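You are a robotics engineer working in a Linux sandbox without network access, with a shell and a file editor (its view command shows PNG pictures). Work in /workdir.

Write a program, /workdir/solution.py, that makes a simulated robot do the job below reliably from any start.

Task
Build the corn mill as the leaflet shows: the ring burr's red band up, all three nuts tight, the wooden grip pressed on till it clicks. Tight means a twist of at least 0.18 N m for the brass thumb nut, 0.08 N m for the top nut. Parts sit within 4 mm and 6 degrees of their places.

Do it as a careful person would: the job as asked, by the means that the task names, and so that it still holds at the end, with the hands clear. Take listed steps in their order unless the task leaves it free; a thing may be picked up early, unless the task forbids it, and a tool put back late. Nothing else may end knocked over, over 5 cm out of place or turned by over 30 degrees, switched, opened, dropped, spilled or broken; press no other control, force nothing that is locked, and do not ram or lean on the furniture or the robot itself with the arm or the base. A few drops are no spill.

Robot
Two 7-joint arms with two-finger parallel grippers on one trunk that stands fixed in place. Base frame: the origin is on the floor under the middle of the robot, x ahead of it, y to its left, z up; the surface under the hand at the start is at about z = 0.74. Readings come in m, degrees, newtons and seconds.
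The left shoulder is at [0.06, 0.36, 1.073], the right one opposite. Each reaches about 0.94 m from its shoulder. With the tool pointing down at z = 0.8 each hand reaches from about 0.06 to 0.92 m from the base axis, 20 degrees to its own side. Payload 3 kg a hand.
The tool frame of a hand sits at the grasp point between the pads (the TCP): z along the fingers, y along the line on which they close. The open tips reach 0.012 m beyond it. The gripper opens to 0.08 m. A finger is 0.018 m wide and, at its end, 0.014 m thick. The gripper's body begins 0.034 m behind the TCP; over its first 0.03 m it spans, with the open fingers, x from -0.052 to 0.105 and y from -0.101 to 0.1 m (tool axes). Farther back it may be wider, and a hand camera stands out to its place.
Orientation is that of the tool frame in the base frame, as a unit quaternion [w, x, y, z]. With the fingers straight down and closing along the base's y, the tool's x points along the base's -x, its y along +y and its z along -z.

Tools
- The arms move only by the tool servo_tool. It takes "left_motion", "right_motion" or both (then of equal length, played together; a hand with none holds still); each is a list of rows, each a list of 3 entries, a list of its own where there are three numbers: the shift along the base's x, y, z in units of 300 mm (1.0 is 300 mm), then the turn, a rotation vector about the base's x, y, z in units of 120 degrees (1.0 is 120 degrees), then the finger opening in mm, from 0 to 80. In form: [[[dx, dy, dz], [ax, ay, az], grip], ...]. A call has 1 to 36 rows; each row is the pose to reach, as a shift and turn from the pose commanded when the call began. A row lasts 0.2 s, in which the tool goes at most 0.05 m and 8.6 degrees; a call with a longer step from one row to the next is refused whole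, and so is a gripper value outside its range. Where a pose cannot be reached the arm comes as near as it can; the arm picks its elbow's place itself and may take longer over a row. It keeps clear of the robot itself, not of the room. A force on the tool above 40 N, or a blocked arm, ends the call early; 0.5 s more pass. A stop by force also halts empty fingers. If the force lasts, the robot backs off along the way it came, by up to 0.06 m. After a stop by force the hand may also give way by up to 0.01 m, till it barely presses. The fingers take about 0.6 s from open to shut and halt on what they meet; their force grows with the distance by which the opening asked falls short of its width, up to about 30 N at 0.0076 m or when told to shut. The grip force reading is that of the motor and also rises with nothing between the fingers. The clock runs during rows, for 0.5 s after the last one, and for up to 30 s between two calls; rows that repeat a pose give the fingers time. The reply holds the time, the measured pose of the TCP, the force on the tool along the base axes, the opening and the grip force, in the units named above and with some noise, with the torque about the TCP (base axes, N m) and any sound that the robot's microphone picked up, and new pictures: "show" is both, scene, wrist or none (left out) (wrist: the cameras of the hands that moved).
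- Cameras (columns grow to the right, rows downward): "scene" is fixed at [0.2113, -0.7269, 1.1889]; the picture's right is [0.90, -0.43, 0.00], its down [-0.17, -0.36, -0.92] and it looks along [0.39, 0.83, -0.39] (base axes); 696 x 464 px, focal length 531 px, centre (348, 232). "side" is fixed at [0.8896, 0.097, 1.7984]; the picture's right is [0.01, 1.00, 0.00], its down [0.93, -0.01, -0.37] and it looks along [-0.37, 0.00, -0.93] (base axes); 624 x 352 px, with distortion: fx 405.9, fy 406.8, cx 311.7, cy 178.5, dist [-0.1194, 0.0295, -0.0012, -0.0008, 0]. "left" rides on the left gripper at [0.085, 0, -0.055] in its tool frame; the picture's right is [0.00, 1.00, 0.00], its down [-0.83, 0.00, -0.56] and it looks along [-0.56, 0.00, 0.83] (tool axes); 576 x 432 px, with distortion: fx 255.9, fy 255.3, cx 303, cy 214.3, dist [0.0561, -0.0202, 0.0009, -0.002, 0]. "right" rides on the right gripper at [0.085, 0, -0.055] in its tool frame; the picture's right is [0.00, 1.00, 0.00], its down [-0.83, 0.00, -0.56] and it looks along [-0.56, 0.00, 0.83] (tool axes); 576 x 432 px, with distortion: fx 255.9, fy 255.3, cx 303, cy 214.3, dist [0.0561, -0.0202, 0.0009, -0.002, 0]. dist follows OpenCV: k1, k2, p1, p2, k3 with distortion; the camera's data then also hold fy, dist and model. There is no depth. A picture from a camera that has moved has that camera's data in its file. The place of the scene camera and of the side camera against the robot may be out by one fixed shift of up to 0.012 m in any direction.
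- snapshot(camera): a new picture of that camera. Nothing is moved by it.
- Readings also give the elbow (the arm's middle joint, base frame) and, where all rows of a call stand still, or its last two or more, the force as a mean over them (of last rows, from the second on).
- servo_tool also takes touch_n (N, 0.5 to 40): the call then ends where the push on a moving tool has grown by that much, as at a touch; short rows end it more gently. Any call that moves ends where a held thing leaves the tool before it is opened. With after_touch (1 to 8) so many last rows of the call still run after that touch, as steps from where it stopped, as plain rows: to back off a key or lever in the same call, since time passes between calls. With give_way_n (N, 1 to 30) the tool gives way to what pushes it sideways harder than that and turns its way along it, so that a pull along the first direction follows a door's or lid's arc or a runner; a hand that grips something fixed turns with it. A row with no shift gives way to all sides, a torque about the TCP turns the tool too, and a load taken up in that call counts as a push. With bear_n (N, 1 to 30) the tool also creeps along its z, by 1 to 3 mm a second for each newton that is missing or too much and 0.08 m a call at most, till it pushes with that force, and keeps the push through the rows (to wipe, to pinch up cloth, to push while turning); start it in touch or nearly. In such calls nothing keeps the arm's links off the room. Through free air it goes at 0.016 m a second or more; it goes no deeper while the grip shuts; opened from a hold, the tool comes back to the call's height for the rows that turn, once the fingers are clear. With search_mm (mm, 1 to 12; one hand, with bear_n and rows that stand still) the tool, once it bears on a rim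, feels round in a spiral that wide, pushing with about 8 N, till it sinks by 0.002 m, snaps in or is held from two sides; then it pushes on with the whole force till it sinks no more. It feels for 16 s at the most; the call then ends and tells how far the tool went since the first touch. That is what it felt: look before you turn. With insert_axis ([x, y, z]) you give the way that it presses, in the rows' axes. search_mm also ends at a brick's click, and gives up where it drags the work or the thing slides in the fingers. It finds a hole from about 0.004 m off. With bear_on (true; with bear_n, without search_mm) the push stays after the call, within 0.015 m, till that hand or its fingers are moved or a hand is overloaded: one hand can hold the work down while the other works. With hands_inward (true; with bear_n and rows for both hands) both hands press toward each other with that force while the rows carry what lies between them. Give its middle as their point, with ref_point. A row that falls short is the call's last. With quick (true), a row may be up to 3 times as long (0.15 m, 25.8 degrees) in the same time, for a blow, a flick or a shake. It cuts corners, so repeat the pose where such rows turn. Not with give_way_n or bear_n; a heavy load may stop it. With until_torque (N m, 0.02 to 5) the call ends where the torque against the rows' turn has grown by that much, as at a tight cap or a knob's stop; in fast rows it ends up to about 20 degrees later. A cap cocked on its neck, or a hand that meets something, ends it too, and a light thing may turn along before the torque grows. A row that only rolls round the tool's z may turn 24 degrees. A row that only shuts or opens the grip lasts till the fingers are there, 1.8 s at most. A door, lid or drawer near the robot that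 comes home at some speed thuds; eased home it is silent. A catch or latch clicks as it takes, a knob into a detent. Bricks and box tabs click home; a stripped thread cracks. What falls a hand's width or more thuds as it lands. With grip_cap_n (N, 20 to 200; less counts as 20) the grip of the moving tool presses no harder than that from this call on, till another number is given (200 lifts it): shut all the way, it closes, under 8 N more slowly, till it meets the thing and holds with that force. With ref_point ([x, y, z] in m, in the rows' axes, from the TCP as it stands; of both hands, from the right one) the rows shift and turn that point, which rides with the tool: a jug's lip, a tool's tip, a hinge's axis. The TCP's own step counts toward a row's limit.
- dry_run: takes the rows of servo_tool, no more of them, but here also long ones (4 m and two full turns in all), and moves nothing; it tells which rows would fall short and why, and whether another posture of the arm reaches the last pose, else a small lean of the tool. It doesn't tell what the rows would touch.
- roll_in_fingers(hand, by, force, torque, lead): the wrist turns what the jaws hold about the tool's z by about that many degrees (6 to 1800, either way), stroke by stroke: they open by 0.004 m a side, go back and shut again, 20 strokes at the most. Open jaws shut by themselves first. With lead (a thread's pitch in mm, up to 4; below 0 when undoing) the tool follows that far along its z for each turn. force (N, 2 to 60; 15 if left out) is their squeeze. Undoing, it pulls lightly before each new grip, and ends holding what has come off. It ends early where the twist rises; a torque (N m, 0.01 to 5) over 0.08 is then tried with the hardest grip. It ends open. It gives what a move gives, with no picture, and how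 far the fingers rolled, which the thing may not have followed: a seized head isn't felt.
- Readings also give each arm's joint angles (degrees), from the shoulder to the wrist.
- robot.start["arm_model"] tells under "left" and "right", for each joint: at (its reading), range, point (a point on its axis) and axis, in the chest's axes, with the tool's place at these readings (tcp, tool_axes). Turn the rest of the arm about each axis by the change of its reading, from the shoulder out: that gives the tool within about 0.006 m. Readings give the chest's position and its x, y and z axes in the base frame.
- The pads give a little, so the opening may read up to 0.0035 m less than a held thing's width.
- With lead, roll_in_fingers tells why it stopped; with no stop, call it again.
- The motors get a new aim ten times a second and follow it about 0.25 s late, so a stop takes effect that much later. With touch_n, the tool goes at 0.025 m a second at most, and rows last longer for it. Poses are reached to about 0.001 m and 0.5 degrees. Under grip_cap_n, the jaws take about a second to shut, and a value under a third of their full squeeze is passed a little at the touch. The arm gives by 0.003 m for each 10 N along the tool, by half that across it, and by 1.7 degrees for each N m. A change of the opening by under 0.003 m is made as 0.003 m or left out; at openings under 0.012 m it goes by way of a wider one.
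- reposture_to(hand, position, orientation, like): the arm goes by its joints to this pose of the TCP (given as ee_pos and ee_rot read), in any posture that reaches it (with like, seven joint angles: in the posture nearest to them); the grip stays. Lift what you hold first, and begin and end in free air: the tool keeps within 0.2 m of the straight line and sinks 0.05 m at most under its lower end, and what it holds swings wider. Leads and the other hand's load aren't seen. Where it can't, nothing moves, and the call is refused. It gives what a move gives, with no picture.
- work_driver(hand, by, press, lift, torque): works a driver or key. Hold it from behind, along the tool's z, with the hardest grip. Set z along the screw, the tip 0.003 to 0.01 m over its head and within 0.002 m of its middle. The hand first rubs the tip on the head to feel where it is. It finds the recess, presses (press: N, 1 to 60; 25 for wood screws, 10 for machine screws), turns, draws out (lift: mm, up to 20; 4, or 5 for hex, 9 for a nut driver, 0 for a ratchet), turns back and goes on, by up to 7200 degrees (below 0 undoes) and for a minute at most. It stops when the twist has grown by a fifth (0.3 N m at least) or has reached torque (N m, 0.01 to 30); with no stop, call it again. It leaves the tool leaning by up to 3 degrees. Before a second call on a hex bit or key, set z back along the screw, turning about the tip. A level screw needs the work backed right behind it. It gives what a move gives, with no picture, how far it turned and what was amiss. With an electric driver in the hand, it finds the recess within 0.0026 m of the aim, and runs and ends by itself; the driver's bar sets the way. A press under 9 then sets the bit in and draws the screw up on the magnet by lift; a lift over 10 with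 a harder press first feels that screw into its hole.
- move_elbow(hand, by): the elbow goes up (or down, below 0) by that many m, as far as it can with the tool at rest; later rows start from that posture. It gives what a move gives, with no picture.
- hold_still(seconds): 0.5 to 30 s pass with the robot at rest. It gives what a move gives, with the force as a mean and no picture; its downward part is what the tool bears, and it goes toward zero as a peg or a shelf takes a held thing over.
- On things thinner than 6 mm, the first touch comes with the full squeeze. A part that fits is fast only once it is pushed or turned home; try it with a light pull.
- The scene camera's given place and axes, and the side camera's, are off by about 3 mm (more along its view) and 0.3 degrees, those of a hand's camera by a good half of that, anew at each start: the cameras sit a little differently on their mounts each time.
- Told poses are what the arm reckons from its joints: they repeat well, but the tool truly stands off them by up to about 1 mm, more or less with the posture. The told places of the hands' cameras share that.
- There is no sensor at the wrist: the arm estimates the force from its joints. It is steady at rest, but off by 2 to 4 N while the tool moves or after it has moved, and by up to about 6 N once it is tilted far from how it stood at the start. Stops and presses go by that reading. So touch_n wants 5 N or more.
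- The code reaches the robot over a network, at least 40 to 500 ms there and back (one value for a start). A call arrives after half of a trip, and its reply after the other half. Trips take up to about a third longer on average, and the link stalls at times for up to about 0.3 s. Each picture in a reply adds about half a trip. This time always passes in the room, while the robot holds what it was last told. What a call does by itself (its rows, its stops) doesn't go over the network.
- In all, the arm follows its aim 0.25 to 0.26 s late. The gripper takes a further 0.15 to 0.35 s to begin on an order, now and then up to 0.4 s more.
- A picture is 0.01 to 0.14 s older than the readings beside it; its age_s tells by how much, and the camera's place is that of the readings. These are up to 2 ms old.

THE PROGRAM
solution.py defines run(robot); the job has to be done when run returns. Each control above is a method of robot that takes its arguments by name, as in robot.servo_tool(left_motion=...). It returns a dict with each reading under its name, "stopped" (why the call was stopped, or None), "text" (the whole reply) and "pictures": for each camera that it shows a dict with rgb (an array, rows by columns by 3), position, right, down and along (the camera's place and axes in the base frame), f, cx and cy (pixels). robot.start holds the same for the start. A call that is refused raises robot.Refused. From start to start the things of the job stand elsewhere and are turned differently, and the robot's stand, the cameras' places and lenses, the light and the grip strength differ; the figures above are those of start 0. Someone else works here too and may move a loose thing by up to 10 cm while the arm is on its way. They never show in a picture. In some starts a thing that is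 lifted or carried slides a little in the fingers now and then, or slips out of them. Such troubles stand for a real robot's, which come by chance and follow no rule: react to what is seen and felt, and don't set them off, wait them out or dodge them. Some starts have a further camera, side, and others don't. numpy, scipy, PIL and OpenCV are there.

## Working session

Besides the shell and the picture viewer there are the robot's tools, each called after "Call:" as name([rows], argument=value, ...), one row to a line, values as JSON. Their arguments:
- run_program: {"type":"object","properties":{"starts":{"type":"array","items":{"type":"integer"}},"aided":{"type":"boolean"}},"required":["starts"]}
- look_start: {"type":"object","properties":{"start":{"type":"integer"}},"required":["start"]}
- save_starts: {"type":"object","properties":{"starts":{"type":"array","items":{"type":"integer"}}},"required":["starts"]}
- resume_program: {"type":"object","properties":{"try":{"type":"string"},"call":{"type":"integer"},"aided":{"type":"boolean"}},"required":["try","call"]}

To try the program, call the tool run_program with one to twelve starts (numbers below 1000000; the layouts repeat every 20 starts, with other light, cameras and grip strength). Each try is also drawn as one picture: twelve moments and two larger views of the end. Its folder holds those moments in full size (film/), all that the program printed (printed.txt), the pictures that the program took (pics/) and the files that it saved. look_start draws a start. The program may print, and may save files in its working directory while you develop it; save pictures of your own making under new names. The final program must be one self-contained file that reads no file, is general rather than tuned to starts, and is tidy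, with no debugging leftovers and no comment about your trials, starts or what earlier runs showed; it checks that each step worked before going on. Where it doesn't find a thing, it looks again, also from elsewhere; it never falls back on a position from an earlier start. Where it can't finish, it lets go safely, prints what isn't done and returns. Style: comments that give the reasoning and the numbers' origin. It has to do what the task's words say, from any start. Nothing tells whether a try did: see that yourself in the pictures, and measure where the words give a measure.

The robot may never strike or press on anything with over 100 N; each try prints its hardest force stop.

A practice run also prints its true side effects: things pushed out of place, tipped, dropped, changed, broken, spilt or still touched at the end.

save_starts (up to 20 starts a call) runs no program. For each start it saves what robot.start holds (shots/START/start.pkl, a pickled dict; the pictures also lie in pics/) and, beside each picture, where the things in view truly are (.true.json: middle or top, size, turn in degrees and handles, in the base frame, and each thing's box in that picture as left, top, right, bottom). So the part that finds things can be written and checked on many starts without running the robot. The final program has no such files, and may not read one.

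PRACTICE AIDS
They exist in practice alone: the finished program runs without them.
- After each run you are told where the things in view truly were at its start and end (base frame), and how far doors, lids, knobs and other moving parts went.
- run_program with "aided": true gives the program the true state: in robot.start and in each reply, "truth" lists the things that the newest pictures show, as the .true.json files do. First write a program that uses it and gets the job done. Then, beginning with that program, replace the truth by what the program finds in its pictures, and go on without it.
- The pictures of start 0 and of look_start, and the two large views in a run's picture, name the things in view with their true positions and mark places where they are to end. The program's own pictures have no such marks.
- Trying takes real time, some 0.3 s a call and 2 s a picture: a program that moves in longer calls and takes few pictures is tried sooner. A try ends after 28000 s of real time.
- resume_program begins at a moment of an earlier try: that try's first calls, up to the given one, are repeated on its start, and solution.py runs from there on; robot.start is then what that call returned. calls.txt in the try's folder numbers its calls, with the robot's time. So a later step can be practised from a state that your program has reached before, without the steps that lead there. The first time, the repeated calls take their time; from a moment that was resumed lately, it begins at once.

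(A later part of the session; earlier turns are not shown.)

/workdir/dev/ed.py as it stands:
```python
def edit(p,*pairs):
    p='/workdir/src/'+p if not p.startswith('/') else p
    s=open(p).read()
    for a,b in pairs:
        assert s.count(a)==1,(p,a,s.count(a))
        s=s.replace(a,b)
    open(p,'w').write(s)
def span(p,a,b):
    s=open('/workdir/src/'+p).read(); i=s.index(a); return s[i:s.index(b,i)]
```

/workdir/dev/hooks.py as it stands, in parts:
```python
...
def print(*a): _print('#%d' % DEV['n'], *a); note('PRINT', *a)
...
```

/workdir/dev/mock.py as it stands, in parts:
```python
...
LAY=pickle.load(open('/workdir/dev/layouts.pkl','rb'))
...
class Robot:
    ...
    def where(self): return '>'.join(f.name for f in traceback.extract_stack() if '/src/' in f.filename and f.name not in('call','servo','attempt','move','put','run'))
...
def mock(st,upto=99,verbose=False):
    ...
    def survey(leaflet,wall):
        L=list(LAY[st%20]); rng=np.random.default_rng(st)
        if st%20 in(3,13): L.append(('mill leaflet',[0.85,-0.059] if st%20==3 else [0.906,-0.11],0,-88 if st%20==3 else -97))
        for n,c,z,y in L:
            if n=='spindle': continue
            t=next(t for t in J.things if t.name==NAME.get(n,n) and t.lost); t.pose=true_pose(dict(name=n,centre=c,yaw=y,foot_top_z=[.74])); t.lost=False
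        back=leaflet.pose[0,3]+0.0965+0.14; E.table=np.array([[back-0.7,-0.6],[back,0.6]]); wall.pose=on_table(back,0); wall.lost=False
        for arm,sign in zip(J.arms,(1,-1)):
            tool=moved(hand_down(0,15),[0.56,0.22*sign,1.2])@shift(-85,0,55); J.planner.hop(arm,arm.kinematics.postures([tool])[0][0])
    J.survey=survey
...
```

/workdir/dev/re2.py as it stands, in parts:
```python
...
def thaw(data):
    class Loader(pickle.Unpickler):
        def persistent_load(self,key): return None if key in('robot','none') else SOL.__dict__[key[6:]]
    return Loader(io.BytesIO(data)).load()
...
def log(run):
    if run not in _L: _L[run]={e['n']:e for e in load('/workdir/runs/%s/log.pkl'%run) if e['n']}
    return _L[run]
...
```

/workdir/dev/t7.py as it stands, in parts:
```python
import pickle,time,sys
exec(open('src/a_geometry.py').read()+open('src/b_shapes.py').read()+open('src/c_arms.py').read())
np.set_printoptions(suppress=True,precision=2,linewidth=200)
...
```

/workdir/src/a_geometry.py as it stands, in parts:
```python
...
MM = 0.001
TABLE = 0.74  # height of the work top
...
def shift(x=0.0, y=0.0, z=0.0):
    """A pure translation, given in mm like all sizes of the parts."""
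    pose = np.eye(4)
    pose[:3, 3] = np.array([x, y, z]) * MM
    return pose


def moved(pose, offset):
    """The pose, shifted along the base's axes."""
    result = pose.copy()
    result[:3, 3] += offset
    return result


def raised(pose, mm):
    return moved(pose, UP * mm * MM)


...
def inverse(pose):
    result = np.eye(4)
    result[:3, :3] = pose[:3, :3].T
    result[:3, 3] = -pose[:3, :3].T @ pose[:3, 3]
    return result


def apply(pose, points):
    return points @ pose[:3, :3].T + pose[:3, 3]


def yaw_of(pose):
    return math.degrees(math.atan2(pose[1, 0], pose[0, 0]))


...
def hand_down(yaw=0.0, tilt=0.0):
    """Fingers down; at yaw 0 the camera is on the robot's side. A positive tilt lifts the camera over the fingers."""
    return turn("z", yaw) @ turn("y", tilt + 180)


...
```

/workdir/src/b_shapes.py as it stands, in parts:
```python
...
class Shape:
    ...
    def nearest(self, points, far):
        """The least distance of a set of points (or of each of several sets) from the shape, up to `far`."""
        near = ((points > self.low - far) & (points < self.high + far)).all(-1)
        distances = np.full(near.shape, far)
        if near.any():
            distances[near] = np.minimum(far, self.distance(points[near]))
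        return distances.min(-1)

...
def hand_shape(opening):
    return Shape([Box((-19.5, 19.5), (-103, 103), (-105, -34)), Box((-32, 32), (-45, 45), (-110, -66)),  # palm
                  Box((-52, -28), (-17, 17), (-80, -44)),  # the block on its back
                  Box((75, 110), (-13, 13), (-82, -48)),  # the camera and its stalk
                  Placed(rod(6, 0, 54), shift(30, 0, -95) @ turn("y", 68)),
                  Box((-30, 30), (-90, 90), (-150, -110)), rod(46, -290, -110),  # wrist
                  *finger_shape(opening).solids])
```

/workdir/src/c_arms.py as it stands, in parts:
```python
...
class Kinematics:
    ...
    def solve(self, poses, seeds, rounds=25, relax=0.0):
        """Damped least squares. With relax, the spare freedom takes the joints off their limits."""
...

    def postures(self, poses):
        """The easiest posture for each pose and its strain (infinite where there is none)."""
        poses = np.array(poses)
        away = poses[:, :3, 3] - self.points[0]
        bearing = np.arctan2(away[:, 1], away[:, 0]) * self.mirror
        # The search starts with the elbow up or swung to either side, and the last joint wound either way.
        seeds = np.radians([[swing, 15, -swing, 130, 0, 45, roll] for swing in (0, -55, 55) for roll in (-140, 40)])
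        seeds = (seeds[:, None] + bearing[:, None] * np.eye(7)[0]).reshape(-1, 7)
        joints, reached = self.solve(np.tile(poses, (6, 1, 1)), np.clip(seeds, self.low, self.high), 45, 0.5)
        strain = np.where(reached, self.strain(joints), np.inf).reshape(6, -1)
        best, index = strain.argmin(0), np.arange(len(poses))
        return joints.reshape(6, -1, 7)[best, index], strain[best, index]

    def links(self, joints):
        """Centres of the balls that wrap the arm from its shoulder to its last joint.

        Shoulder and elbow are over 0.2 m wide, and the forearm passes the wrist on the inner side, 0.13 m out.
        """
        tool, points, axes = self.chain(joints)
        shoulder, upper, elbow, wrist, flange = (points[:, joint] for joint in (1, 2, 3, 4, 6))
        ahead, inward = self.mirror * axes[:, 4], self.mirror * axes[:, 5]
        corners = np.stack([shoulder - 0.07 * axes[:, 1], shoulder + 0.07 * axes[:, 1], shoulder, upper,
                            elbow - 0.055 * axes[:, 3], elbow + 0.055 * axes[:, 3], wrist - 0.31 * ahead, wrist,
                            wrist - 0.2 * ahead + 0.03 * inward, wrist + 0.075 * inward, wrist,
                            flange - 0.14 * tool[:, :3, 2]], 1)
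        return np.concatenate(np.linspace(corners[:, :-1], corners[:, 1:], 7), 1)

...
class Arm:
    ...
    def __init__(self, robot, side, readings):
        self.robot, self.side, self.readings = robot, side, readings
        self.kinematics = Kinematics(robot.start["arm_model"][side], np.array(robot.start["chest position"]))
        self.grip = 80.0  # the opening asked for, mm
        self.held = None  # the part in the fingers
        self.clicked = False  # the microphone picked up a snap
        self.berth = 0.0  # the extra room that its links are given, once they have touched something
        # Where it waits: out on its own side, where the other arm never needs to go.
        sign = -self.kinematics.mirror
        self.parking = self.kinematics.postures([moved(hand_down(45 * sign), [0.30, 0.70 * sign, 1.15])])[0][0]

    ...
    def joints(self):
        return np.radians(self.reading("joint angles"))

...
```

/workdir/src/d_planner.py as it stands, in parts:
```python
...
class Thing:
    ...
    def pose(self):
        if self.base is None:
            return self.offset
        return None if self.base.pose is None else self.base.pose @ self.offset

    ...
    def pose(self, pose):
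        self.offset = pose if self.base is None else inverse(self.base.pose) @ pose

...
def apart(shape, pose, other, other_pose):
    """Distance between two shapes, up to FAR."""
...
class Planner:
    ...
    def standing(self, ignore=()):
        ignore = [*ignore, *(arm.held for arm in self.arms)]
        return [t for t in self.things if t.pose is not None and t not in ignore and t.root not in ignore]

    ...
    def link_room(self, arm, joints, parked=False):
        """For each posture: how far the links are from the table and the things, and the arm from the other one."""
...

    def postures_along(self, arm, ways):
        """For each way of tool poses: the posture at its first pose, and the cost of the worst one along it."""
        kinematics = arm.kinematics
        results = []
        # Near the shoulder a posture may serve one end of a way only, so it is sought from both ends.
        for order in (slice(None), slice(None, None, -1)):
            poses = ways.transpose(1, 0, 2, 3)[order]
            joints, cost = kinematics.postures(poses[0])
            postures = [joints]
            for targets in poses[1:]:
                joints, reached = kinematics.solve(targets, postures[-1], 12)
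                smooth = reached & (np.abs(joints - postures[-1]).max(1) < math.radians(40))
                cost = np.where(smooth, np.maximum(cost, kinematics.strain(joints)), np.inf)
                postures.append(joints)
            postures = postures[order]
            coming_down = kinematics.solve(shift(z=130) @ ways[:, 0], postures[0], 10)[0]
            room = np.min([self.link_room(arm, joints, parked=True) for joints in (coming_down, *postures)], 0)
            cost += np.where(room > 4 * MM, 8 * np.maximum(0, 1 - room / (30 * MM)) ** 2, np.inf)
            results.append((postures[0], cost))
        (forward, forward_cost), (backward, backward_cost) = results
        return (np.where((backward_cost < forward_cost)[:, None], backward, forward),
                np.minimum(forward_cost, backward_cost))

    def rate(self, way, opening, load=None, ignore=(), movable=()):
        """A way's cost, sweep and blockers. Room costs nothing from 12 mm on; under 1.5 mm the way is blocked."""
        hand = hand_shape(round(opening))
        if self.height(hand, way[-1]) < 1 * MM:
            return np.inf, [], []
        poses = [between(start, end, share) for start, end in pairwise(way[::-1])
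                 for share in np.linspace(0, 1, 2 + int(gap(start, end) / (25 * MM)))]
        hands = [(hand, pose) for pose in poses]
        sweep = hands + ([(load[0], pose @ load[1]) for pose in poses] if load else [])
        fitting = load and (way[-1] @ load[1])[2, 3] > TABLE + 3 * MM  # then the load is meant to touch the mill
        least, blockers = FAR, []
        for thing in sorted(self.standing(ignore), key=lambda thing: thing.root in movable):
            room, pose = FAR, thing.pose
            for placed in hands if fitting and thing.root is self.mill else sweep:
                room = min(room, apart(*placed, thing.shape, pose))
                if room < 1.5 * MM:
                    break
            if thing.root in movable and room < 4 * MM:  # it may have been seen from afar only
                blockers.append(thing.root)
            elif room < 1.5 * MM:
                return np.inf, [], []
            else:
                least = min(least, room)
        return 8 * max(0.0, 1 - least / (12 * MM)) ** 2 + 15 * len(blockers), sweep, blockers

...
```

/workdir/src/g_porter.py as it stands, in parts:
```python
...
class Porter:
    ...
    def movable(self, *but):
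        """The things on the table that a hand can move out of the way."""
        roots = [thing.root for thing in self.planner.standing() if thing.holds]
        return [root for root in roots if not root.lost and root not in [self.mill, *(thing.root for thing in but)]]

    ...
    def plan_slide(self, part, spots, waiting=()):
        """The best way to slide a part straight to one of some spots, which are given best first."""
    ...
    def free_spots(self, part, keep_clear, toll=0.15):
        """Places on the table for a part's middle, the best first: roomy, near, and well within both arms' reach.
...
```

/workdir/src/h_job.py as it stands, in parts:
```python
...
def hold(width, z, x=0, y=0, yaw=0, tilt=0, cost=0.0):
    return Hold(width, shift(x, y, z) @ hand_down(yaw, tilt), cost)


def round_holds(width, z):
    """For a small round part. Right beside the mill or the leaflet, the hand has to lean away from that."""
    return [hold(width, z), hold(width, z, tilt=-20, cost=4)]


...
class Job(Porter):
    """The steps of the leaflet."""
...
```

```bash
cd /workdir/dev && cat > t17.py <<'E'
from mock import *
for k,L in LAY.items():
    near=sorted((min(np.hypot(c[0]-.06,c[1]-s*.36) for s in(1,-1)),n,c[:2].round(2)) for n,c,z,y in L)[:2]
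    print(k,[(round(d,2),n,tuple(c.tolist())) for d,n,c in near])
r=Robot(0); J=Job(r); P=J.planner
J.things[:]=[]
xs=np.arange(0.18,0.40,0.02); ys=np.arange(-0.56,-0.15,0.04)
for tilt in (0,-20,20,40,-40):
    print('tilt',tilt)
    for x in xs:
        row=''
        for y in ys:
            ways=np.array([[moved(hand_down(yaw,tilt),[x,y,TABLE+0.017+h*MM]) for h in(60,28,0)] for yaw in range(0,360,15)])
            c=[P.postures_along(a,ways)[1].min() for a in J.arms]
            row+=' %s/%s'%tuple('%2.0f'%min(v,99) if v<np.inf else ' -' for v in c)
        print('%.2f'%x,row)
E
timeout 560 python t17.py
```

```text
0 [(np.float64(0.41), 'meal drawer', (0.47, 0.33)), (np.float64(0.46), 'copper hopper', (0.51, 0.47))]
1 [(np.float64(0.25), 'copper hopper', (0.29, 0.44)), (np.float64(0.26), 'meal drawer', (0.29, 0.25))]
2 [(np.float64(0.24), 'top nut', (0.28, -0.28)), (np.float64(0.27), 'spacer', (0.23, -0.16))]
3 [(np.float64(0.34), 'wooden grip', (0.39, -0.4)), (np.float64(0.36), 'brass thumb nut', (0.41, -0.26))]
4 [(np.float64(0.28), 'meal drawer', (0.34, 0.34)), (np.float64(0.29), 'top nut', (0.29, -0.18))]
5 [(np.float64(0.24), 'copper hopper', (0.29, 0.43)), (np.float64(0.27), 'meal drawer', (0.3, 0.24))]
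6 [(np.float64(0.25), 'top nut', (0.3, -0.32)), (np.float64(0.27), 'copper hopper', (0.33, 0.32))]
7 [(np.float64(0.33), 'copper hopper', (0.39, 0.4)), (np.float64(0.41), 'brass thumb nut', (0.33, -0.05))]
8 [(np.float64(0.26), 'brass thumb nut', (0.31, -0.28)), (np.float64(0.27), 'spacer', (0.25, -0.16))]
9 [(np.float64(0.23), 'copper hopper', (0.29, 0.38)), (np.float64(0.29), 'spacer', (0.25, -0.14))]
10 [(np.float64(0.24), 'top nut', (0.29, -0.29)), (np.float64(0.25), 'copper hopper', (0.31, 0.33))]
11 [(np.float64(0.25), 'brass thumb nut', (0.31, -0.38)), (np.float64(0.26), 'wooden grip', (0.3, -0.44))]
12 [(np.float64(0.31), 'brass thumb nut', (0.36, -0.28)), (np.float64(0.35), 'top nut', (0.38, -0.24))]
13 [(np.float64(0.36), 'brass thumb nut', (0.42, -0.29)), (np.float64(0.43), 'top nut', (0.46, -0.19))]
14 [(np.float64(0.22), 'copper hopper', (0.28, 0.42)), (np.float64(0.33), 'wooden grip', (0.36, -0.22))]
15 [(np.float64(0.33), 'meal drawer', (0.37, 0.25)), (np.float64(0.37), 'spacer', (0.36, 0.13))]
16 [(np.float64(0.27), 'ring burr', (0.25, 0.17)), (np.float64(0.27), 'spacer', (0.21, -0.14))]
17 [(np.float64(0.26), 'copper hopper', (0.32, 0.35)), (np.float64(0.27), 'wooden grip', (0.26, -0.18))]
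18 [(np.float64(0.27), 'meal drawer', (0.33, 0.38)), (np.float64(0.33), 'spacer', (0.33, 0.17))]
19 [(np.float64(0.26), 'spacer', (0.3, 0.25)), (np.float64(0.28), 'copper hopper', (0.33, 0.43))]
tilt 0
0.18   -/ 5  -/ 8  -/ -  -/ -  -/ -  -/ -  -/ -  -/ -  -/ -  -/ 8  0/ 5
0.20   -/ 5  -/ 7  -/ -  -/ -  -/ -  -/ -  -/ -  -/ -  -/12  -/ 7  0/ 5
0.22   -/ 4  -/ 6  -/ 8  -/ -  -/ -  -/ -  -/ -  -/ -  -/ 8  4/ 6  0/ 4
0.24   -/ 4  -/ 5  -/ 7  -/ 8  -/ -  -/ -  -/12  -/ 9  -/ 7  0/ 5  0/ 4
0.26   -/ 5  -/ 4  -/ 5  -/ 7  -/ 8  -/ 8  -/ 8  -/ 7  6/ 5  0/ 4  0/ 5
0.28   -/ 4  -/ 4  -/ 4  -/ 5  -/ 6  -/ 6  -/ 6  -/ 5  3/ 4  0/ 4  0/ 4
0.30   -/ 3  -/ 4  -/ 4  -/ 4  -/ 5  -/ 5  -/ 5  6/ 4  0/ 4  0/ 4  0/ 3
0.32   -/ 2  -/ 3  -/ 4  -/ 4  -/ 4  -/ 4  2/ 4  1/ 4  0/ 4  0/ 3  0/ 2
0.34   -/ 2  -/ 2  -/ 3  -/ 4  -/ 5  5/ 4  0/ 5  0/ 4  0/ 3  0/ 2  0/ 2
0.36   -/ 1  -/ 2  -/ 2  -/ 3  -/ 3  2/ 4  0/ 3  0/ 3  0/ 2  0/ 2  0/ 1
0.38   -/ 1  -/ 1  -/ 2  -/ 2  -/ 2  2/ 2  0/ 2  0/ 2  0/ 2  0/ 1  0/ 1
0.40   -/ 1  -/ 1  -/ 1  -/ 1  -/ 2  5/ 2  0/ 2  0/ 1  0/ 1  0/ 1  0/ 1
tilt -20
0.18   -/ 4  -/ 6  -/ -  -/ -  -/ -  -/ -  -/ -  -/ -  -/ -  0/ 6  0/ 5
0.20   -/ 3  -/ 5  -/ -  -/ -  -/ -  -/ -  -/ -  -/ -  5/13  0/ 5  0/ 4
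0.22   -/ 3  -/ 4  -/ 6  -/ -  -/ -  -/ -  -/ -  -/ -  1/ 6  0/ 5  0/ 3
0.24   -/ 2  -/ 4  -/ 5  -/ 6  -/ -  -/ -  -/13  2/ 6  0/ 5  0/ 4  0/ 2
0.26   -/ 2  -/ 3  -/ 4  -/ 5  -/ 6  -/ 6  -/ 6  1/ 5  0/ 4  0/ 3  0/ 2
0.28   -/ 1  -/ 2  -/ 3  -/ 4  -/ 5  -/ 5  -/ 5  0/ 4  0/ 3  0/ 2  0/ 1
0.30   -/ 0  -/ 1  -/ 2  -/ 3  -/ 4  8/ 4  4/ 4  0/ 3  0/ 2  0/ 1  0/ 1
0.32   -/ 0  -/ 1  -/ 1  -/ 2  6/ 3  2/ 3  0/ 3  0/ 2  0/ 1  0/ 1  0/ 0
0.34   -/ 0  -/ 0  -/ 1  -/ 1  2/ 2  0/ 2  0/ 2  0/ 1  0/ 1  0/ 0  0/ 0
0.36   -/ 0  -/ 0  -/ 0  -/ 1  1/ 1  0/ 1  0/ 1  0/ 1  0/ 0  0/ 0  0/ 0
0.38   -/ 0  -/ 0  -/ 0  -/ 0  1/ 0  0/ 0  0/ 0  0/ 0  0/ 0  0/ 0  0/ 0
0.40   -/ 0  -/ 0  -/ 0  -/ 0  1/ 0  0/ 0  0/ 0  0/ 0  0/ 0  0/ 0  0/ 0
tilt 20
0.18   -/ 4  -/ 7  -/ -  -/ -  -/ -  -/ -  -/ -  -/ -  -/ -  -/ 6  0/ 5
0.20   -/ 4  -/ 5  -/ -  -/ -  -/ -  -/ -  -/ -  -/ -  -/ -  4/ 6  0/ 4
0.22   -/ 3  -/ 4  -/ 7  -/ -  -/ -  -/ -  -/ -  -/ -  -/ 6  3/ 5  0/ 3
0.24   -/ 2  -/ 4  -/ 5  -/ 7  -/ -  -/ -  -/ -  -/ 7  6/ 5  1/ 3  0/ 2
0.26   -/ 2  -/ 3  -/ 4  -/ 5  -/ 6  -/ 6  -/ 6  -/ 5  3/ 4  0/ 3  0/ 2
0.28   -/ 1  -/ 2  -/ 3  -/ 4  -/ 5  -/ 5  -/ 5  -/ 4  1/ 3  0/ 2  0/ 1
0.30   -/ 0  -/ 1  -/ 2  -/ 3  5/ 4  6/ 4  3/ 4  1/ 3  0/ 2  0/ 1  0/ 0
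0.32   -/ 0  -/ 1  -/ 1  -/ 2  3/ 3  1/ 3  0/ 3  0/ 2  0/ 1  0/ 1  0/ 0
0.34   -/ 0  -/ 0  -/ 1  -/ 1  1/ 2  0/ 2  0/ 2  0/ 1  0/ 1  0/ 0  0/ 0
0.36   -/ 0  -/ 0  -/ 0  -/ 1  1/ 1  0/ 1  0/ 1  0/ 1  0/ 0  0/ 0  0/ 0
0.38   -/ 0  -/ 0  -/ 0  -/ 0  1/ 0  0/ 0  0/ 0  0/ 0  0/ 0  0/ 0  0/ 0
0.40   -/ 0  -/ 0  -/ 0  -/ 0  1/ 0  0/ 0  0/ 0  0/ 0  0/ 0  0/ 0  0/ 0
tilt 40
0.18   -/ 0  -/ 2  -/ 4  -/ 9  -/ -  -/ -  -/ -  -/10  -/ 4  3/ 2  0/ 0
0.20   -/ 0  -/ 1  -/ 3  -/ 5  -/10  -/12  -/ 9  -/ 5  -/ 3  1/ 1  0/ 0
0.22   -/ 0  -/ 1  -/ 2  -/ 3  -/ 4  -/ 5  -/ 4  -/ 3  5/ 2  0/ 1  0/ 0
0.24   -/ 0  -/ 0  -/ 1  -/ 2  7/ 3  -/ 3  -/ 3  -/ 2  1/ 1  0/ 0  0/ 0
0.26   -/ 0  -/ 0  -/ 0  -/ 1  2/ 2  1/ 2  2/ 2  1/ 1  0/ 0  0/ 0  0/ 0
0.28   -/ 0  -/ 0  -/ 0  -/ 0  1/ 1  0/ 1  0/ 1  0/ 0  0/ 0  0/ 0  0/ 0
0.30   -/ 0  -/ 0  -/ 0  5/ 0  0/ 0  0/ 0  0/ 0  0/ 0  0/ 0  0/ 0  0/ 0
0.32   -/ 0  -/ 0  -/ 0  4/ 0  1/ 0  0/ 0  0/ 0  0/ 0  0/ 0  0/ 0  0/ 0
0.34   -/ 0  -/ 0  -/ 0  2/ 0  0/ 0  0/ 0  0/ 0  0/ 0  0/ 0  0/ 0  0/ 0
0.36   -/ 0  -/ 0  -/ 0  2/ 0  0/ 0  0/ 0  0/ 0  0/ 0  0/ 0  0/ 0  0/ 0
0.38   -/ 0  -/ 0  -/ 0  1/ 0  0/ 0  0/ 0  0/ 0  0/ 0  0/ 0  0/ 0  0/ 0
0.40   -/ 0  -/ 0  -/ 0  2/ 0  0/ 0  0/ 0  0/ 0  0/ 0  0/ 0  0/ 0  0/ 0
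tilt -40
0.18   -/ 1  -/ 2  -/ 4  -/ 5  -/ 6  -/ 7  -/ 6  -/ 6  1/ 4  0/ 2  0/ 1
0.20   -/ 0  -/ 1  -/ 3  -/ 4  -/ 5  -/ 5  -/ 5  4/ 4  0/ 3  0/ 1  0/ 0
0.22   -/ 0  -/ 1  -/ 2  -/ 3  -/ 4  -/ 5  3/ 4  1/ 3  0/ 2  0/ 1  0/ 0
0.24   -/ 0  -/ 0  -/ 1  -/ 2  7/ 3  2/ 3  0/ 3  0/ 2  0/ 1  0/ 0  0/ 0
0.26   -/ 0  -/ 0  -/ 1  -/ 1  2/ 2  0/ 2  0/ 2  0/ 1  0/ 1  0/ 0  0/ 0
0.28   -/ 0  -/ 0  -/ 0  4/ 0  1/ 1  0/ 1  0/ 1  0/ 0  0/ 0  0/ 0  0/ 0
0.30   -/ 0  -/ 0  -/ 0  5/ 0  0/ 0  0/ 0  0/ 0  0/ 0  0/ 0  0/ 0  0/ 0
0.32   -/ 0  -/ 0  -/ 0  1/ 0  0/ 0  0/ 0  0/ 0  0/ 0  0/ 0  0/ 0  0/ 0
0.34   -/ 0  -/ 0  -/ 0  2/ 0  0/ 0  0/ 0  0/ 0  0/ 0  0/ 0  0/ 0  0/ 0
0.36   -/ 0  -/ 0  -/ 0  1/ 0  0/ 0  0/ 0  0/ 0  0/ 0  0/ 0  0/ 0  0/ 0
0.38   -/ 0  -/ 0  -/ 0  2/ 0  0/ 0  0/ 0  0/ 0  0/ 0  0/ 0  0/ 0  0/ 0
0.40   -/ 0  -/ 0  -/ 0  2/ 0  0/ 0  0/ 0  0/ 0  0/ 0  0/ 0  0/ 0  0/ 0
```

```bash
cd /workdir/dev && cat > t18.py <<'E'
from mock import *
for st,name in((14,'thumb nut'),(16,'grip')):
    J=mock(st,1); P=J.planner
    for t in J.things:
        if t.base is None: print('   ',t.name,(t.pose[:3,3]*1000).round(),round(yaw_of(t.pose)), 'leaf frame',((inverse(J.leaflet.pose)@t.pose)[:2,3]*1000).round(),'mill frame',((inverse(J.mill.pose)@t.pose)[:2,3]*1000).round())
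    for part in [t for t in J.things if t.name==name]:
        for tilt in (0,-20,-30,-40,20,40):
            h=hold(part.holds[0].width,part.holds[0].tool[2,3]/MM,tilt=tilt)
            ways=[[raised(t,60),raised(t,28),t] for t in [part.pose@tw@h.tool for tw in part.turns]]
            rated=np.array([P.rate(w,h.opening,None,[part],J.movable(part))[0] for w in ways])
            print(name,tilt,'hand',np.sort(rated)[:3],[ (rated+P.postures_along(a,np.array(ways))[1]).min().round(1) for a in J.arms])
E
timeout 560 python t18.py
```

```text
14 sim 10 calls 4 cpu 0 
    leaflet [645. -21. 740.] -91 leaf frame [0. 0.] mill frame [ 54. 192.]
    wall [881.   0. 740.] 0 leaf frame [-25. 236.] mill frame [ 33. 429.]
    mill body [452.  33. 740.] -90 leaf frame [ -51. -193.] mill frame [0. 0.]
    drawer [644. 335. 740.] 95 leaf frame [-356.   -7.] mill frame [-302.  191.]
    peg block [492. 185. 740.] -70 leaf frame [-204. -156.] mill frame [-152.   40.]
    hopper [275. 424. 740.] 83 leaf frame [-439. -377.] mill frame [-391. -177.]
    bridge [ 588. -212.  740.] 98 leaf frame [192. -53.] mill frame [245. 135.]
    crank [ 438. -222.  740.] 103 leaf frame [ 204. -203.] mill frame [255. -15.]
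    thumb nut [ 497. -301.  740.] -104 leaf frame [ 282. -143.] mill frame [334.  44.]
    thumb nut [569. -40. 740.] 157 leaf frame [ 20. -75.] mill frame [ 73. 116.]
    grip [ 362. -218.  740.] 80 leaf frame [ 202. -279.] mill frame [251. -91.]
    ring burr [444. 371. 740.] -102 leaf frame [-389. -207.] mill frame [-338.   -8.]
    cone burr [246. -14. 740.] -139 leaf frame [  -0. -399.] mill frame [  47. -207.]
    spacer [ 499. -185.  740.] 40 leaf frame [ 166. -143.] mill frame [218.  46.]
    top nut [ 354. -163.  740.] 56 leaf frame [ 147. -288.] mill frame [196. -99.]
thumb nut 0 hand [0. 0. 0.] [np.float64(3.3), np.float64(0.1)]
thumb nut -20 hand [0. 0. 0.] [np.float64(0.0), np.float64(0.0)]
thumb nut -30 hand [0. 0. 0.] [np.float64(0.0), np.float64(0.0)]
thumb nut -40 hand [inf inf inf] [np.float64(inf), np.float64(inf)]
thumb nut 20 hand [0. 0. 0.] [np.float64(0.0), np.float64(0.0)]
thumb nut 40 hand [0. 0. 0.] [np.float64(0.1), np.float64(0.0)]
thumb nut 0 hand [1.36 4.03 5.74] [np.float64(6.7), np.float64(inf)]
thumb nut -20 hand [inf inf inf] [np.float64(inf), np.float64(inf)]
thumb nut -30 hand [inf inf inf] [np.float64(inf), np.float64(inf)]
thumb nut -40 hand [inf inf inf] [np.float64(inf), np.float64(inf)]
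thumb nut 20 hand [1.21 2.06 3.63] [np.float64(1.2), np.float64(1.2)]
thumb nut 40 hand [inf inf inf] [np.float64(inf), np.float64(inf)]
16 sim 10 calls 4 cpu 0 
    leaflet [619.  51. 740.] -87 leaf frame [0. 0.] mill frame [-31. 175.]
    wall [855.   0. 740.] 0 leaf frame [ 63. 234.] mill frame [ 20. 412.]
    mill body [444.  20. 740.] -90 leaf frame [  22. -177.] mill frame [0. 0.]
    drawer [346. 206. 740.] -91 leaf frame [-169. -264.] mill frame [-186.  -97.]
    peg block [503. 198. 740.] -69 leaf frame [-153. -108.] mill frame [-178.   60.]
    hopper [371. 410. 740.] 108 leaf frame [-372. -229.] mill frame [-390.  -72.]
    bridge [ 491. -279.  740.] 139 leaf frame [ 323. -145.] mill frame [299.  47.]
    crank [225.  -8. 740.] 42 leaf frame [  39. -396.] mill frame [  28. -219.]
    thumb nut [ 449. -120.  740.] 178 leaf frame [ 162. -178.] mill frame [140.   6.]
    thumb nut [ 489. -372.  740.] 99 leaf frame [ 416. -152.] mill frame [392.  45.]
    grip [564. -59. 740.] 146 leaf frame [107. -60.] mill frame [ 79. 120.]
    ring burr [250. 171. 740.] -66 leaf frame [-139. -362.] mill frame [-151. -193.]
    cone burr [480. 325. 740.] 10 leaf frame [-281. -124.] mill frame [-305.   37.]
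    spacer [ 213. -137.  740.] -17 leaf frame [ 166. -415.] mill frame [ 157. -231.]
    top nut [ 563. -165.  740.] 104 leaf frame [213. -67.] mill frame [185. 119.]
grip 0 hand [3.08 5.45  inf] [np.float64(4.4), np.float64(4.8)]
grip -20 hand [inf inf inf] [np.float64(inf), np.float64(inf)]
grip -30 hand [inf inf inf] [np.float64(inf), np.float64(inf)]
grip -40 hand [inf inf inf] [np.float64(inf), np.float64(inf)]
grip 20 hand [0. 0. 0.] [np.float64(0.0), np.float64(0.0)]
grip 40 hand [inf inf inf] [np.float64(inf), np.float64(inf)]
```

```bash
cd /workdir/dev && python - <<'E'
from ed import *
edit('h_job.py',
("""    \"\"\"For a small round part. Right beside the mill or the leaflet, the hand has to lean away from that.\"\"\"
    return [hold(width, z), hold(width, z, tilt=-20, cost=4)]
""","""    \"\"\"For a small round part. Right beside the mill, the leaflet or the arms' columns, the hand has to lean.\"\"\"
    return [hold(width, z, tilt=tilt, cost=cost) for tilt, cost in ((0, 0), (20, 2.5), (-20, 4), (35, 4.5), (10, 5))]
"""))
E
cd /workdir && (timeout 570 python dev/mock.py 14 16 2 7 > v/m1.txt 2>&1 & timeout 570 python dev/mock.py 13 19 8 12 > v/m2.txt 2>&1; wait; cat v/m1.txt v/m2.txt | cut -c1-400); cat dev/build.sh; ls dev/last.txt
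```

```text
14 sim 484 calls 294 cpu 61 NOPLAN:bridge ASIDE:bridge SLID bridge 109
16 sim 504 calls 302 cpu 53 >drawer:16 ASIDE:crank
2 sim 567 calls 335 cpu 68 >drawer:16 ASIDE:thumb nut NOPLAN:crank ASIDE:crank SLID crank 69 NOPLAN:crank ASIDE:crank SLID crank 45 top nut:l0+4
7 sim 484 calls 294 cpu 50 >drawer:15 ASIDE:grip
13 sim 484 calls 295 cpu 62 >ring burr:6 NOPLAN:bridge ASIDE:bridge bridge:r1+5 SLID bridge 11 bridge:r8+0
#!/bin/sh
cd /workdir
cat src/*.py > solution.py
[ "$1" = dev ] && cat dev/hooks.py >> solution.py
python -m py_compile solution.py && wc -l solution.pyls: cannot access 'dev/last.txt': No such file or directory
```

```bash
cd /workdir/dev && cat > t19.py <<'E'
from mock import *
import faulthandler; faulthandler.dump_traceback_later(100,exit=True)
a0=Porter.set_aside
def aside(self,part,*a,**k): print('aside',part.name,[t.name for t in (a[1] if len(a)>1 else [])],flush=True); a0(self,part,*a,**k)
Porter.set_aside=aside
mock(19)
E
python t19.py 2>&1 | head -40
```

```text
aside thumb nut []
aside crank []
aside crank []
aside crank []
aside crank []
aside crank []
aside crank []
aside crank []
Timeout (0:01:40)!
Thread 0x00007f990ecaa780 (most recent call first):
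  File "/workdir/src/a_geometry.py", line 61 in inverse
  File "/workdir/src/d_planner.py", line 68 in apart
  File "/workdir/src/d_planner.py", line 91 in room
  File "/workdir/src/g_porter.py", line 141 in <genexpr>
  File "/workdir/src/g_porter.py", line 141 in plan_slide
  File "/workdir/src/g_porter.py", line 246 in set_aside
  File "/workdir/dev/t19.py", line 4 in aside
  File "/workdir/dev/mock.py", line 89 in aside
  File "/workdir/src/g_porter.py", line 265 in fetch
  File "/workdir/src/h_job.py", line 240 in stack
  File "/workdir/src/h_job.py", line 397 in attempt
  File "/workdir/dev/mock.py", line 101 in mock
  File "/workdir/dev/t19.py", line 6 in <module>
```

```bash
cd /workdir/dev && cat > t18.py <<'E'
from mock import *
J=mock(19,14); P=J.planner
for t in J.things:
    if t.base is None: print('   ',t.name,(t.pose[:3,3]*1000).round(),round(yaw_of(t.pose)), 'leaf frame',((inverse(J.leaflet.pose)@t.pose)[:2,3]*1000).round(),'mill frame',((inverse(J.mill.pose)@t.pose)[:2,3]*1000).round(), round(yaw_of(inverse(J.mill.pose)@t.pose)))
part=J.crank
for h in [*part.holds,*part.slides,*[hold(15.3,13.5,x=x,yaw=yaw,tilt=t) for x in(32,50) for yaw in(0,180) for t in(20,-20)]]:
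    ways=[[raised(t,60),raised(t,28),t] for t in [part.pose@tw@h.tool for tw in part.turns]]
    rated=np.array([P.rate(w,h.opening,None,[part],J.movable(part))[0] for w in ways])
    print(h.width,(h.tool[:3,3]*1000).round(),h.tool[:3,2].round(1),'hand',np.sort(rated)[:3],[ (P.postures_along(a,np.array(ways))[1]).min().round(1) for a in J.arms], [(t.name,round(apart(hand_shape(round(h.opening)),ways[0][-1],t.shape,t.pose)/MM)) for t in P.standing([part]) if apart(hand_shape(round(h.opening)),ways[0][-1],t.shape,t.pose)<4*MM])
E
timeout 560 python t18.py
```

```text
19 sim 338 calls 193 cpu 60 >drawer:16 ASIDE:thumb nut
    leaflet [720. 111. 740.] -85 leaf frame [0. 0.] mill frame [ 27. 252.] -9
    wall [956.   0. 740.] 0 leaf frame [131. 226.] mill frame [191. 455.] 76
    mill body [469.  75. 740.] -76 leaf frame [  13. -253.] mill frame [0. 0.] 0
    peg block [624. 235. 740.] -80 leaf frame [-132.  -85.] mill frame [-117.  189.] -4
    crank [593.  18. 740.] -55 leaf frame [  81. -134.] mill frame [ 86. 107.] 21
    grip [ 594. -130.  740.] 113 leaf frame [ 229. -146.] mill frame [230.  72.] -171
    top nut [ 286. -166.  740.] 107 leaf frame [ 238. -456.] mill frame [ 190. -236.] -177
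15.3 [32.  0. 14.] [ 0.  0. -1.] hand [0.6] [np.float64(inf), np.float64(inf)] []
15.3 [32.  0. 14.] [-0.  0. -1.] hand [0.] [np.float64(inf), np.float64(inf)] []
0 [32.  0. 20.] [ 0.  0. -1.] hand [2.6] [np.float64(5.8), np.float64(inf)] []
0 [32.  0. 22.] [ 0.   0.3 -0.9] hand [inf] [np.float64(inf), np.float64(3.9)] [('mill body', -13), ('bridge', 2), ('thumb nut', 2)]
0 [32.  0. 22.] [-0.  -0.5 -0.9] hand [0.] [np.float64(0.1), np.float64(0.6)] []
0 [32.  0. 20.] [ 0. -0. -1.] hand [2.6] [np.float64(5.7), np.float64(3.8)] []
0 [32.  0. 22.] [ 0.  -0.3 -0.9] hand [0.] [np.float64(0.0), np.float64(0.1)] []
0 [32.  0. 22.] [-0.   0.5 -0.9] hand [inf] [np.float64(inf), np.float64(1.7)] [('mill body', -19), ('post', -5), ('bridge', -8), ('thumb nut', 2)]
15.3 [32.  0. 14.] [-0.3  0.  -0.9] hand [inf] [np.float64(0.0), np.float64(0.0)] []
15.3 [32.  0. 14.] [ 0.3  0.  -0.9] hand [inf] [np.float64(inf), np.float64(inf)] [('mill body', 0), ('bridge', -3)]
15.3 [32.  0. 14.] [ 0.3 -0.  -0.9] hand [inf] [np.float64(inf), np.float64(inf)] [('mill body', 0), ('bridge', -3)]
15.3 [32.  0. 14.] [-0.3  0.  -0.9] hand [inf] [np.float64(0.3), np.float64(0.0)] []
15.3 [50.  0. 14.] [-0.3  0.  -0.9] hand [inf] [np.float64(0.1), np.float64(0.0)] []
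15.3 [50.  0. 14.] [ 0.3  0.  -0.9] hand [inf] [np.float64(inf), np.float64(inf)] []
15.3 [50.  0. 14.] [ 0.3 -0.  -0.9] hand [inf] [np.float64(inf), np.float64(inf)] []
15.3 [50.  0. 14.] [-0.3  0.  -0.9] hand [inf] [np.float64(0.4), np.float64(0.0)] []
```

```bash
cd /workdir/dev && cat > t20.py <<'E'
from re2 import *
import re
for run in ('022_start303','022_start306','022_start301'):
    L=log(run); notes={int(m[1]):l for l in open('/workdir/runs/%s/notes.txt'%run) if (m:=re.match(r'#(\d+)',l))}
    ks=sorted(L); out=[]
    for a,b in zip(ks,ks[1:]):
        if L[a]['hand']!=L[b]['hand'] or any(' repo ' in notes.get(n,'') for n in range(a,b)): continue
        A,B=[next(x for x in thaw(L[k]['job']).arms if x.side==L[k]['hand']) for k in(a,b)]
        K=A.kinematics; K.mirror=np.sign(K.axes[0,2])
        q=K.solve(B.pose[None],A.joints[None])[0]
        d=np.linalg.norm(K.links(q)[0]-K.links(B.joints)[0],axis=1).reshape(7,-1)
        out.append((round(d[:,3:6].max()/MM),round(d[:,8:].max()/MM),a,L[b]['where'][-28:]))
    print(run,len(out),'median',np.median([o[:2] for o in out],0)); print(sorted(out)[::-1][:14])
E
python t20.py
```

```text
022_start303 79 median [1. 1.]
[(354, 226, 296, 'ten_thumb_nut>centre_on>look'), (288, 197, 353, 'ten_thumb_nut>centre_on>look'), (21, 14, 359, 'ten_thumb_nut>centre_on>look'), (13, 8, 302, 'ten_thumb_nut>centre_on>look'), (6, 4, 364, 'ten_thumb_nut>centre_on>look'), (4, 3, 613, 'ghten_top_nut>centre_on>look'), (4, 3, 520, 'ghten_top_nut>centre_on>look'), (4, 3, 324, 'tch>take>pinch>surround>look'), (4, 3, 307, 'ten_thumb_nut>centre_on>look'), (3, 2, 542, 'ghten_top_nut>centre_on>look'), (3, 2, 251, 'stack>check_seat>look'), (2, 2, 665, 'tch>take>pinch>surround>look'), (2, 2, 556, 'ghten_top_nut>centre_on>look'), (2, 1, 590, 'ghten_top_nut>centre_on>look')]
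022_start306 79 median [0. 1.]
[(60, 47, 276, 'ten_thumb_nut>centre_on>look'), (9, 7, 51, 'push_drawer>look'), (5, 5, 359, 'tch>take>pinch>surround>look'), (5, 4, 287, 'ten_thumb_nut>centre_on>look'), (4, 7, 432, 'stack>fetch>take>look'), (3, 3, 292, 'ten_thumb_nut>centre_on>look'), (3, 2, 203, 'k>fetch>set_aside>slide>look'), (3, 2, 157, 'stack>check_seat>look'), (2, 2, 429, 'tch>take>pinch>surround>look'), (2, 1, 398, 'stack>check_seat>look'), (2, 1, 131, 'stack>check_seat>look'), (2, 1, 105, 'stack>check_seat>look'), (1, 1, 697, 'press_grip>check_seat>look'), (1, 1, 683, 'stack>check_seat>look')]
022_start301 81 median [1. 1.]
[(40, 31, 245, 'ten_thumb_nut>centre_on>look'), (14, 11, 239, 'ten_thumb_nut>centre_on>look'), (9, 7, 297, 'ten_thumb_nut>centre_on>look'), (7, 4, 52, 'push_drawer>look'), (4, 3, 648, 'stack>check_seat>look'), (4, 3, 580, 'n_top_nut>crank_bearing>look'), (4, 3, 414, 'ghten_top_nut>centre_on>look'), (4, 3, 303, 'ten_thumb_nut>centre_on>look'), (3, 2, 557, 'ghten_top_nut>centre_on>look'), (3, 2, 255, 'ten_thumb_nut>centre_on>look'), (3, 2, 159, 'stack>check_seat>look'), (3, 2, 104, 'stack>check_seat>look'), (2, 2, 607, 'int_crank>crank_bearing>look'), (2, 2, 460, 'ghten_top_nut>centre_on>look')]
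```

```bash
cd /workdir/dev && python - <<'E'
from ed import *
edit('c_arms.py',
(span('c_arms.py',"    def postures(self, poses):","    def links("),
'''    def postures(self, poses):
        """Six postures for each pose, in six blocks, and their strains (infinite where the pose wasn't reached)."""
        away = poses[:, :3, 3] - self.points[0]
        bearing = np.arctan2(away[:, 1], away[:, 0]) * self.mirror
        # The search starts with the elbow up or swung to either side, and the last joint wound either way.
        seeds = np.radians([[swing, 15, -swing, 130, 0, 45, roll] for swing in (0, -55, 55) for roll in (-140, 40)])
        seeds = (seeds[:, None] + bearing[:, None] * np.eye(7)[0]).reshape(-1, 7)
        joints, reached = self.solve(np.tile(poses, (6, 1, 1)), np.clip(seeds, self.low, self.high), 45, 0.5)
        return joints, np.where(reached, self.strain(joints), np.inf)

    def easiest(self, pose):
        joints, strain = self.postures(pose[None])
        return joints[strain.argmin()]

'''),
("self.kinematics.postures([moved(hand_down(45 * sign), [0.30, 0.70 * sign, 1.15])])[0][0]","self.kinematics.easiest(moved(hand_down(45 * sign), [0.30, 0.70 * sign, 1.15]))"))
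edit('g_porter.py',("arm.kinematics.postures([tool])[0][0]","arm.kinematics.easiest(tool)"))
edit('d_planner.py',
(span('d_planner.py',"    def postures_along(","    def rate("),
'''    def postures_along(self, arm, ways):
        """For each way of tool poses: the best posture to start it in, and what the worst moment of it then costs."""
        kinematics = arm.kinematics
        starts, costs = [], []
        # Near the shoulder a posture may serve one end of a way only, so it is sought from both ends.
        for order in (slice(None), slice(None, None, -1)):
            joints, cost = kinematics.postures(ways[:, order][:, 0])
            poses, postures = np.tile(ways, (6, 1, 1, 1)).transpose(1, 0, 2, 3), [joints]
            for targets in poses[order][1:]:
                joints, reached = kinematics.solve(targets, postures[-1], 12)
                smooth = reached & (np.abs(joints - postures[-1]).max(1) < math.radians(40))
                cost = np.where(smooth, np.maximum(cost, kinematics.strain(joints)), np.inf)
                postures.append(joints)
            postures, alive = postures[order], cost < np.inf
            if alive.any():
                coming_down = kinematics.solve(shift(z=130) @ poses[0], postures[0], 8)[0]
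                room = np.min([self.link_room(arm, each[alive], parked=True) for each in (coming_down, *postures)], 0)
                cost[alive] += np.where(room > 4 * MM, 8 * np.maximum(0, 1 - room / (30 * MM)) ** 2, np.inf)
            starts.append(postures[0])
            costs.append(cost)
        starts, costs = np.reshape(starts, (-1, len(ways), 7)), np.reshape(costs, (-1, len(ways)))
        return starts[costs.argmin(0), np.arange(len(ways))], costs.min(0)

'''))
edit('/workdir/dev/mock.py',("arm.kinematics.postures([tool])[0][0]","arm.kinematics.easiest(tool)"))
E
cat >> t18.py <<'E'
h=part.holds[0]
for h in part.holds:
  for a in J.arms:
    q,c=a.kinematics.postures((part.pose@h.tool)[None]); B=a.kinematics.links(q)
    print(a.side,c,P.link_room(a,q,True)/MM,[(t.name,(t.shape.nearest(apply(inverse(t.pose),B),0.2)/MM-60).round()) for t in P.standing() if t.shape.nearest(apply(inverse(t.pose),B),0.2).min()<0.07])
import cProfile,pstats
cProfile.run("print(J.plan_slide(part,J.free_spots(part,(),0.9)) is None)",'/tmp/p'); pstats.Stats('/tmp/p').sort_stats('cumtime').print_stats(14)
E
timeout 560 python t18.py | cut -c1-260
```

```text
19 sim 338 calls 192 cpu 67 >drawer:16 ASIDE:thumb nut
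    leaflet [720. 111. 740.] -85 leaf frame [0. 0.] mill frame [ 27. 252.] -9
    wall [956.   0. 740.] 0 leaf frame [131. 226.] mill frame [191. 455.] 76
    mill body [469.  75. 740.] -76 leaf frame [  13. -253.] mill frame [0. 0.] 0
    peg block [624. 235. 740.] -80 leaf frame [-132.  -85.] mill frame [-117.  189.] -4
    crank [593.  18. 740.] -55 leaf frame [  81. -134.] mill frame [ 86. 107.] 21
    grip [ 594. -130.  740.] 113 leaf frame [ 229. -146.] mill frame [230.  72.] -171
    top nut [ 286. -166.  740.] 107 leaf frame [ 238. -456.] mill frame [ 190. -236.] -177
15.3 [32.  0. 14.] [ 0.  0. -1.] hand [0.6] [np.float64(inf), np.float64(inf)] []
15.3 [32.  0. 14.] [-0.  0. -1.] hand [0.] [np.float64(inf), np.float64(1.5)] []
0 [32.  0. 20.] [ 0.  0. -1.] hand [2.6] [np.float64(4.4), np.float64(2.0)] []
0 [32.  0. 22.] [ 0.   0.3 -0.9] hand [inf] [np.float64(inf), np.float64(0.6)] [('mill body', -13), ('bridge', 2), ('thumb nut', 2)]
0 [32.  0. 22.] [-0.  -0.5 -0.9] hand [0.] [np.float64(0.1), np.float64(0.6)] []
0 [32.  0. 20.] [ 0. -0. -1.] hand [2.6] [np.float64(4.4), np.float64(0.9)] []
0 [32.  0. 22.] [ 0.  -0.3 -0.9] hand [0.] [np.float64(0.0), np.float64(0.1)] []
0 [32.  0. 22.] [-0.   0.5 -0.9] hand [inf] [np.float64(inf), np.float64(1.7)] [('mill body', -19), ('post', -5), ('bridge', -8), ('thumb nut', 2)]
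15.3 [32.  0. 14.] [-0.3  0.  -0.9] hand [inf] [np.float64(0.0), np.float64(0.0)] []
15.3 [32.  0. 14.] [ 0.3  0.  -0.9] hand [inf] [np.float64(inf), np.float64(inf)] [('mill body', 0), ('bridge', -3)]
15.3 [32.  0. 14.] [ 0.3 -0.  -0.9] hand [inf] [np.float64(inf), np.float64(inf)] [('mill body', 0), ('bridge', -3)]
15.3 [32.  0. 14.] [-0.3  0.  -0.9] hand [inf] [np.float64(0.3), np.float64(0.0)] []
15.3 [50.  0. 14.] [-0.3  0.  -0.9] hand [inf] [np.float64(0.1), np.float64(0.0)] []
15.3 [50.  0. 14.] [ 0.3  0.  -0.9] hand [inf] [np.float64(inf), np.float64(inf)] []
15.3 [50.  0. 14.] [ 0.3 -0.  -0.9] hand [inf] [np.float64(inf), np.float64(inf)] []
15.3 [50.  0. 14.] [-0.3  0.  -0.9] hand [inf] [np.float64(0.4), np.float64(0.0)] []
left [0.06 0.01 0.01 0.24 0.31 0.05] [ 1.7  -3.18 -2.92 -3.4   3.01  1.65] [('post', array([ 9.,  3.,  3.,  3., 11.,  9.])), ('spindle', array([22., 17., 18.,  2., 33., 21.])), ('thumb nut', array([ 2., -3., -3., -3.,  3.,  2.]))]
right [ inf 0.14  inf 0.08  inf 0.3 ] [30.81 -5.38 30.81 -3.09 30.81 -4.33] [('post', array([40.,  6., 40.,  4., 40.,  9.])), ('spindle', array([87., -5., 87., -3., 87., -4.])), ('thumb nut', array([31., -1., 31., -2., 31.,  1.])), ('spacer', array([87.,  5., 
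left [0.42  inf 0.49  inf 0.37  inf] [-3.42  5.73 -4.42  5.73 -2.59  5.73] [('post', array([ 7., 14.,  8., 14.,  6., 14.])), ('spindle', array([-3., 40., -4., 40., -3., 40.])), ('thumb nut', array([-1.,  6.,  1.,  6., -1.,  6.])), ('spacer', array([ 6., 47.,  
right [0.01 0.07 0.07 0.35 0.21 0.  ] [-4.27  1.01  1.06 17.51 -5.63 -4.33] [('post', array([ 1.,  9.,  9., 27.,  7.,  0.])), ('spindle', array([ 8., 42., 42., 70., -6., 10.])), ('thumb nut', array([-4.,  1.,  1., 18.,  0., -4.])), ('spacer', array([15., 44., 
False
Sat Dec 26 05:14:41 2026    /tmp/p

         1355148 function calls (1341061 primitive calls) in 5.407 seconds

   Ordered by: cumulative time
   List reduced from 192 to 14 due to restriction <14>

   ncalls  tottime  percall  cumtime  percall filename:lineno(function)
        1    0.000    0.000    5.407    5.407 {built-in method builtins.exec}
        1    0.000    0.000    5.406    5.406 <string>:1(<module>)
        1    0.000    0.000    4.636    4.636 /workdir/src/g_porter.py:134(plan_slide)
       10    0.001    0.000    4.601    0.460 /workdir/src/g_porter.py:113(picks)
       10    0.001    0.000    4.595    0.459 /workdir/src/d_planner.py:252(options)
       14    0.012    0.001    3.305    0.236 /workdir/src/d_planner.py:204(postures_along)
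      122    0.562    0.005    2.346    0.019 /workdir/src/c_arms.py:46(solve)
     3840    0.182    0.000    1.481    0.000 /workdir/src/b_shapes.py:171(nearest)
       28    0.003    0.000    1.288    0.046 /workdir/src/c_arms.py:71(postures)
       10    0.010    0.001    1.288    0.129 /workdir/src/d_planner.py:227(rate)
     1635    0.034    0.000    1.266    0.001 /workdir/src/d_planner.py:66(apart)
     1692    0.036    0.000    1.224    0.001 /workdir/src/b_shapes.py:130(distance)
     2380    0.066    0.000    0.983    0.000 /workdir/src/c_arms.py:41(jacobian)
      114    0.026    0.000    0.869    0.008 /workdir/src/d_planner.py:97(link_room)
```

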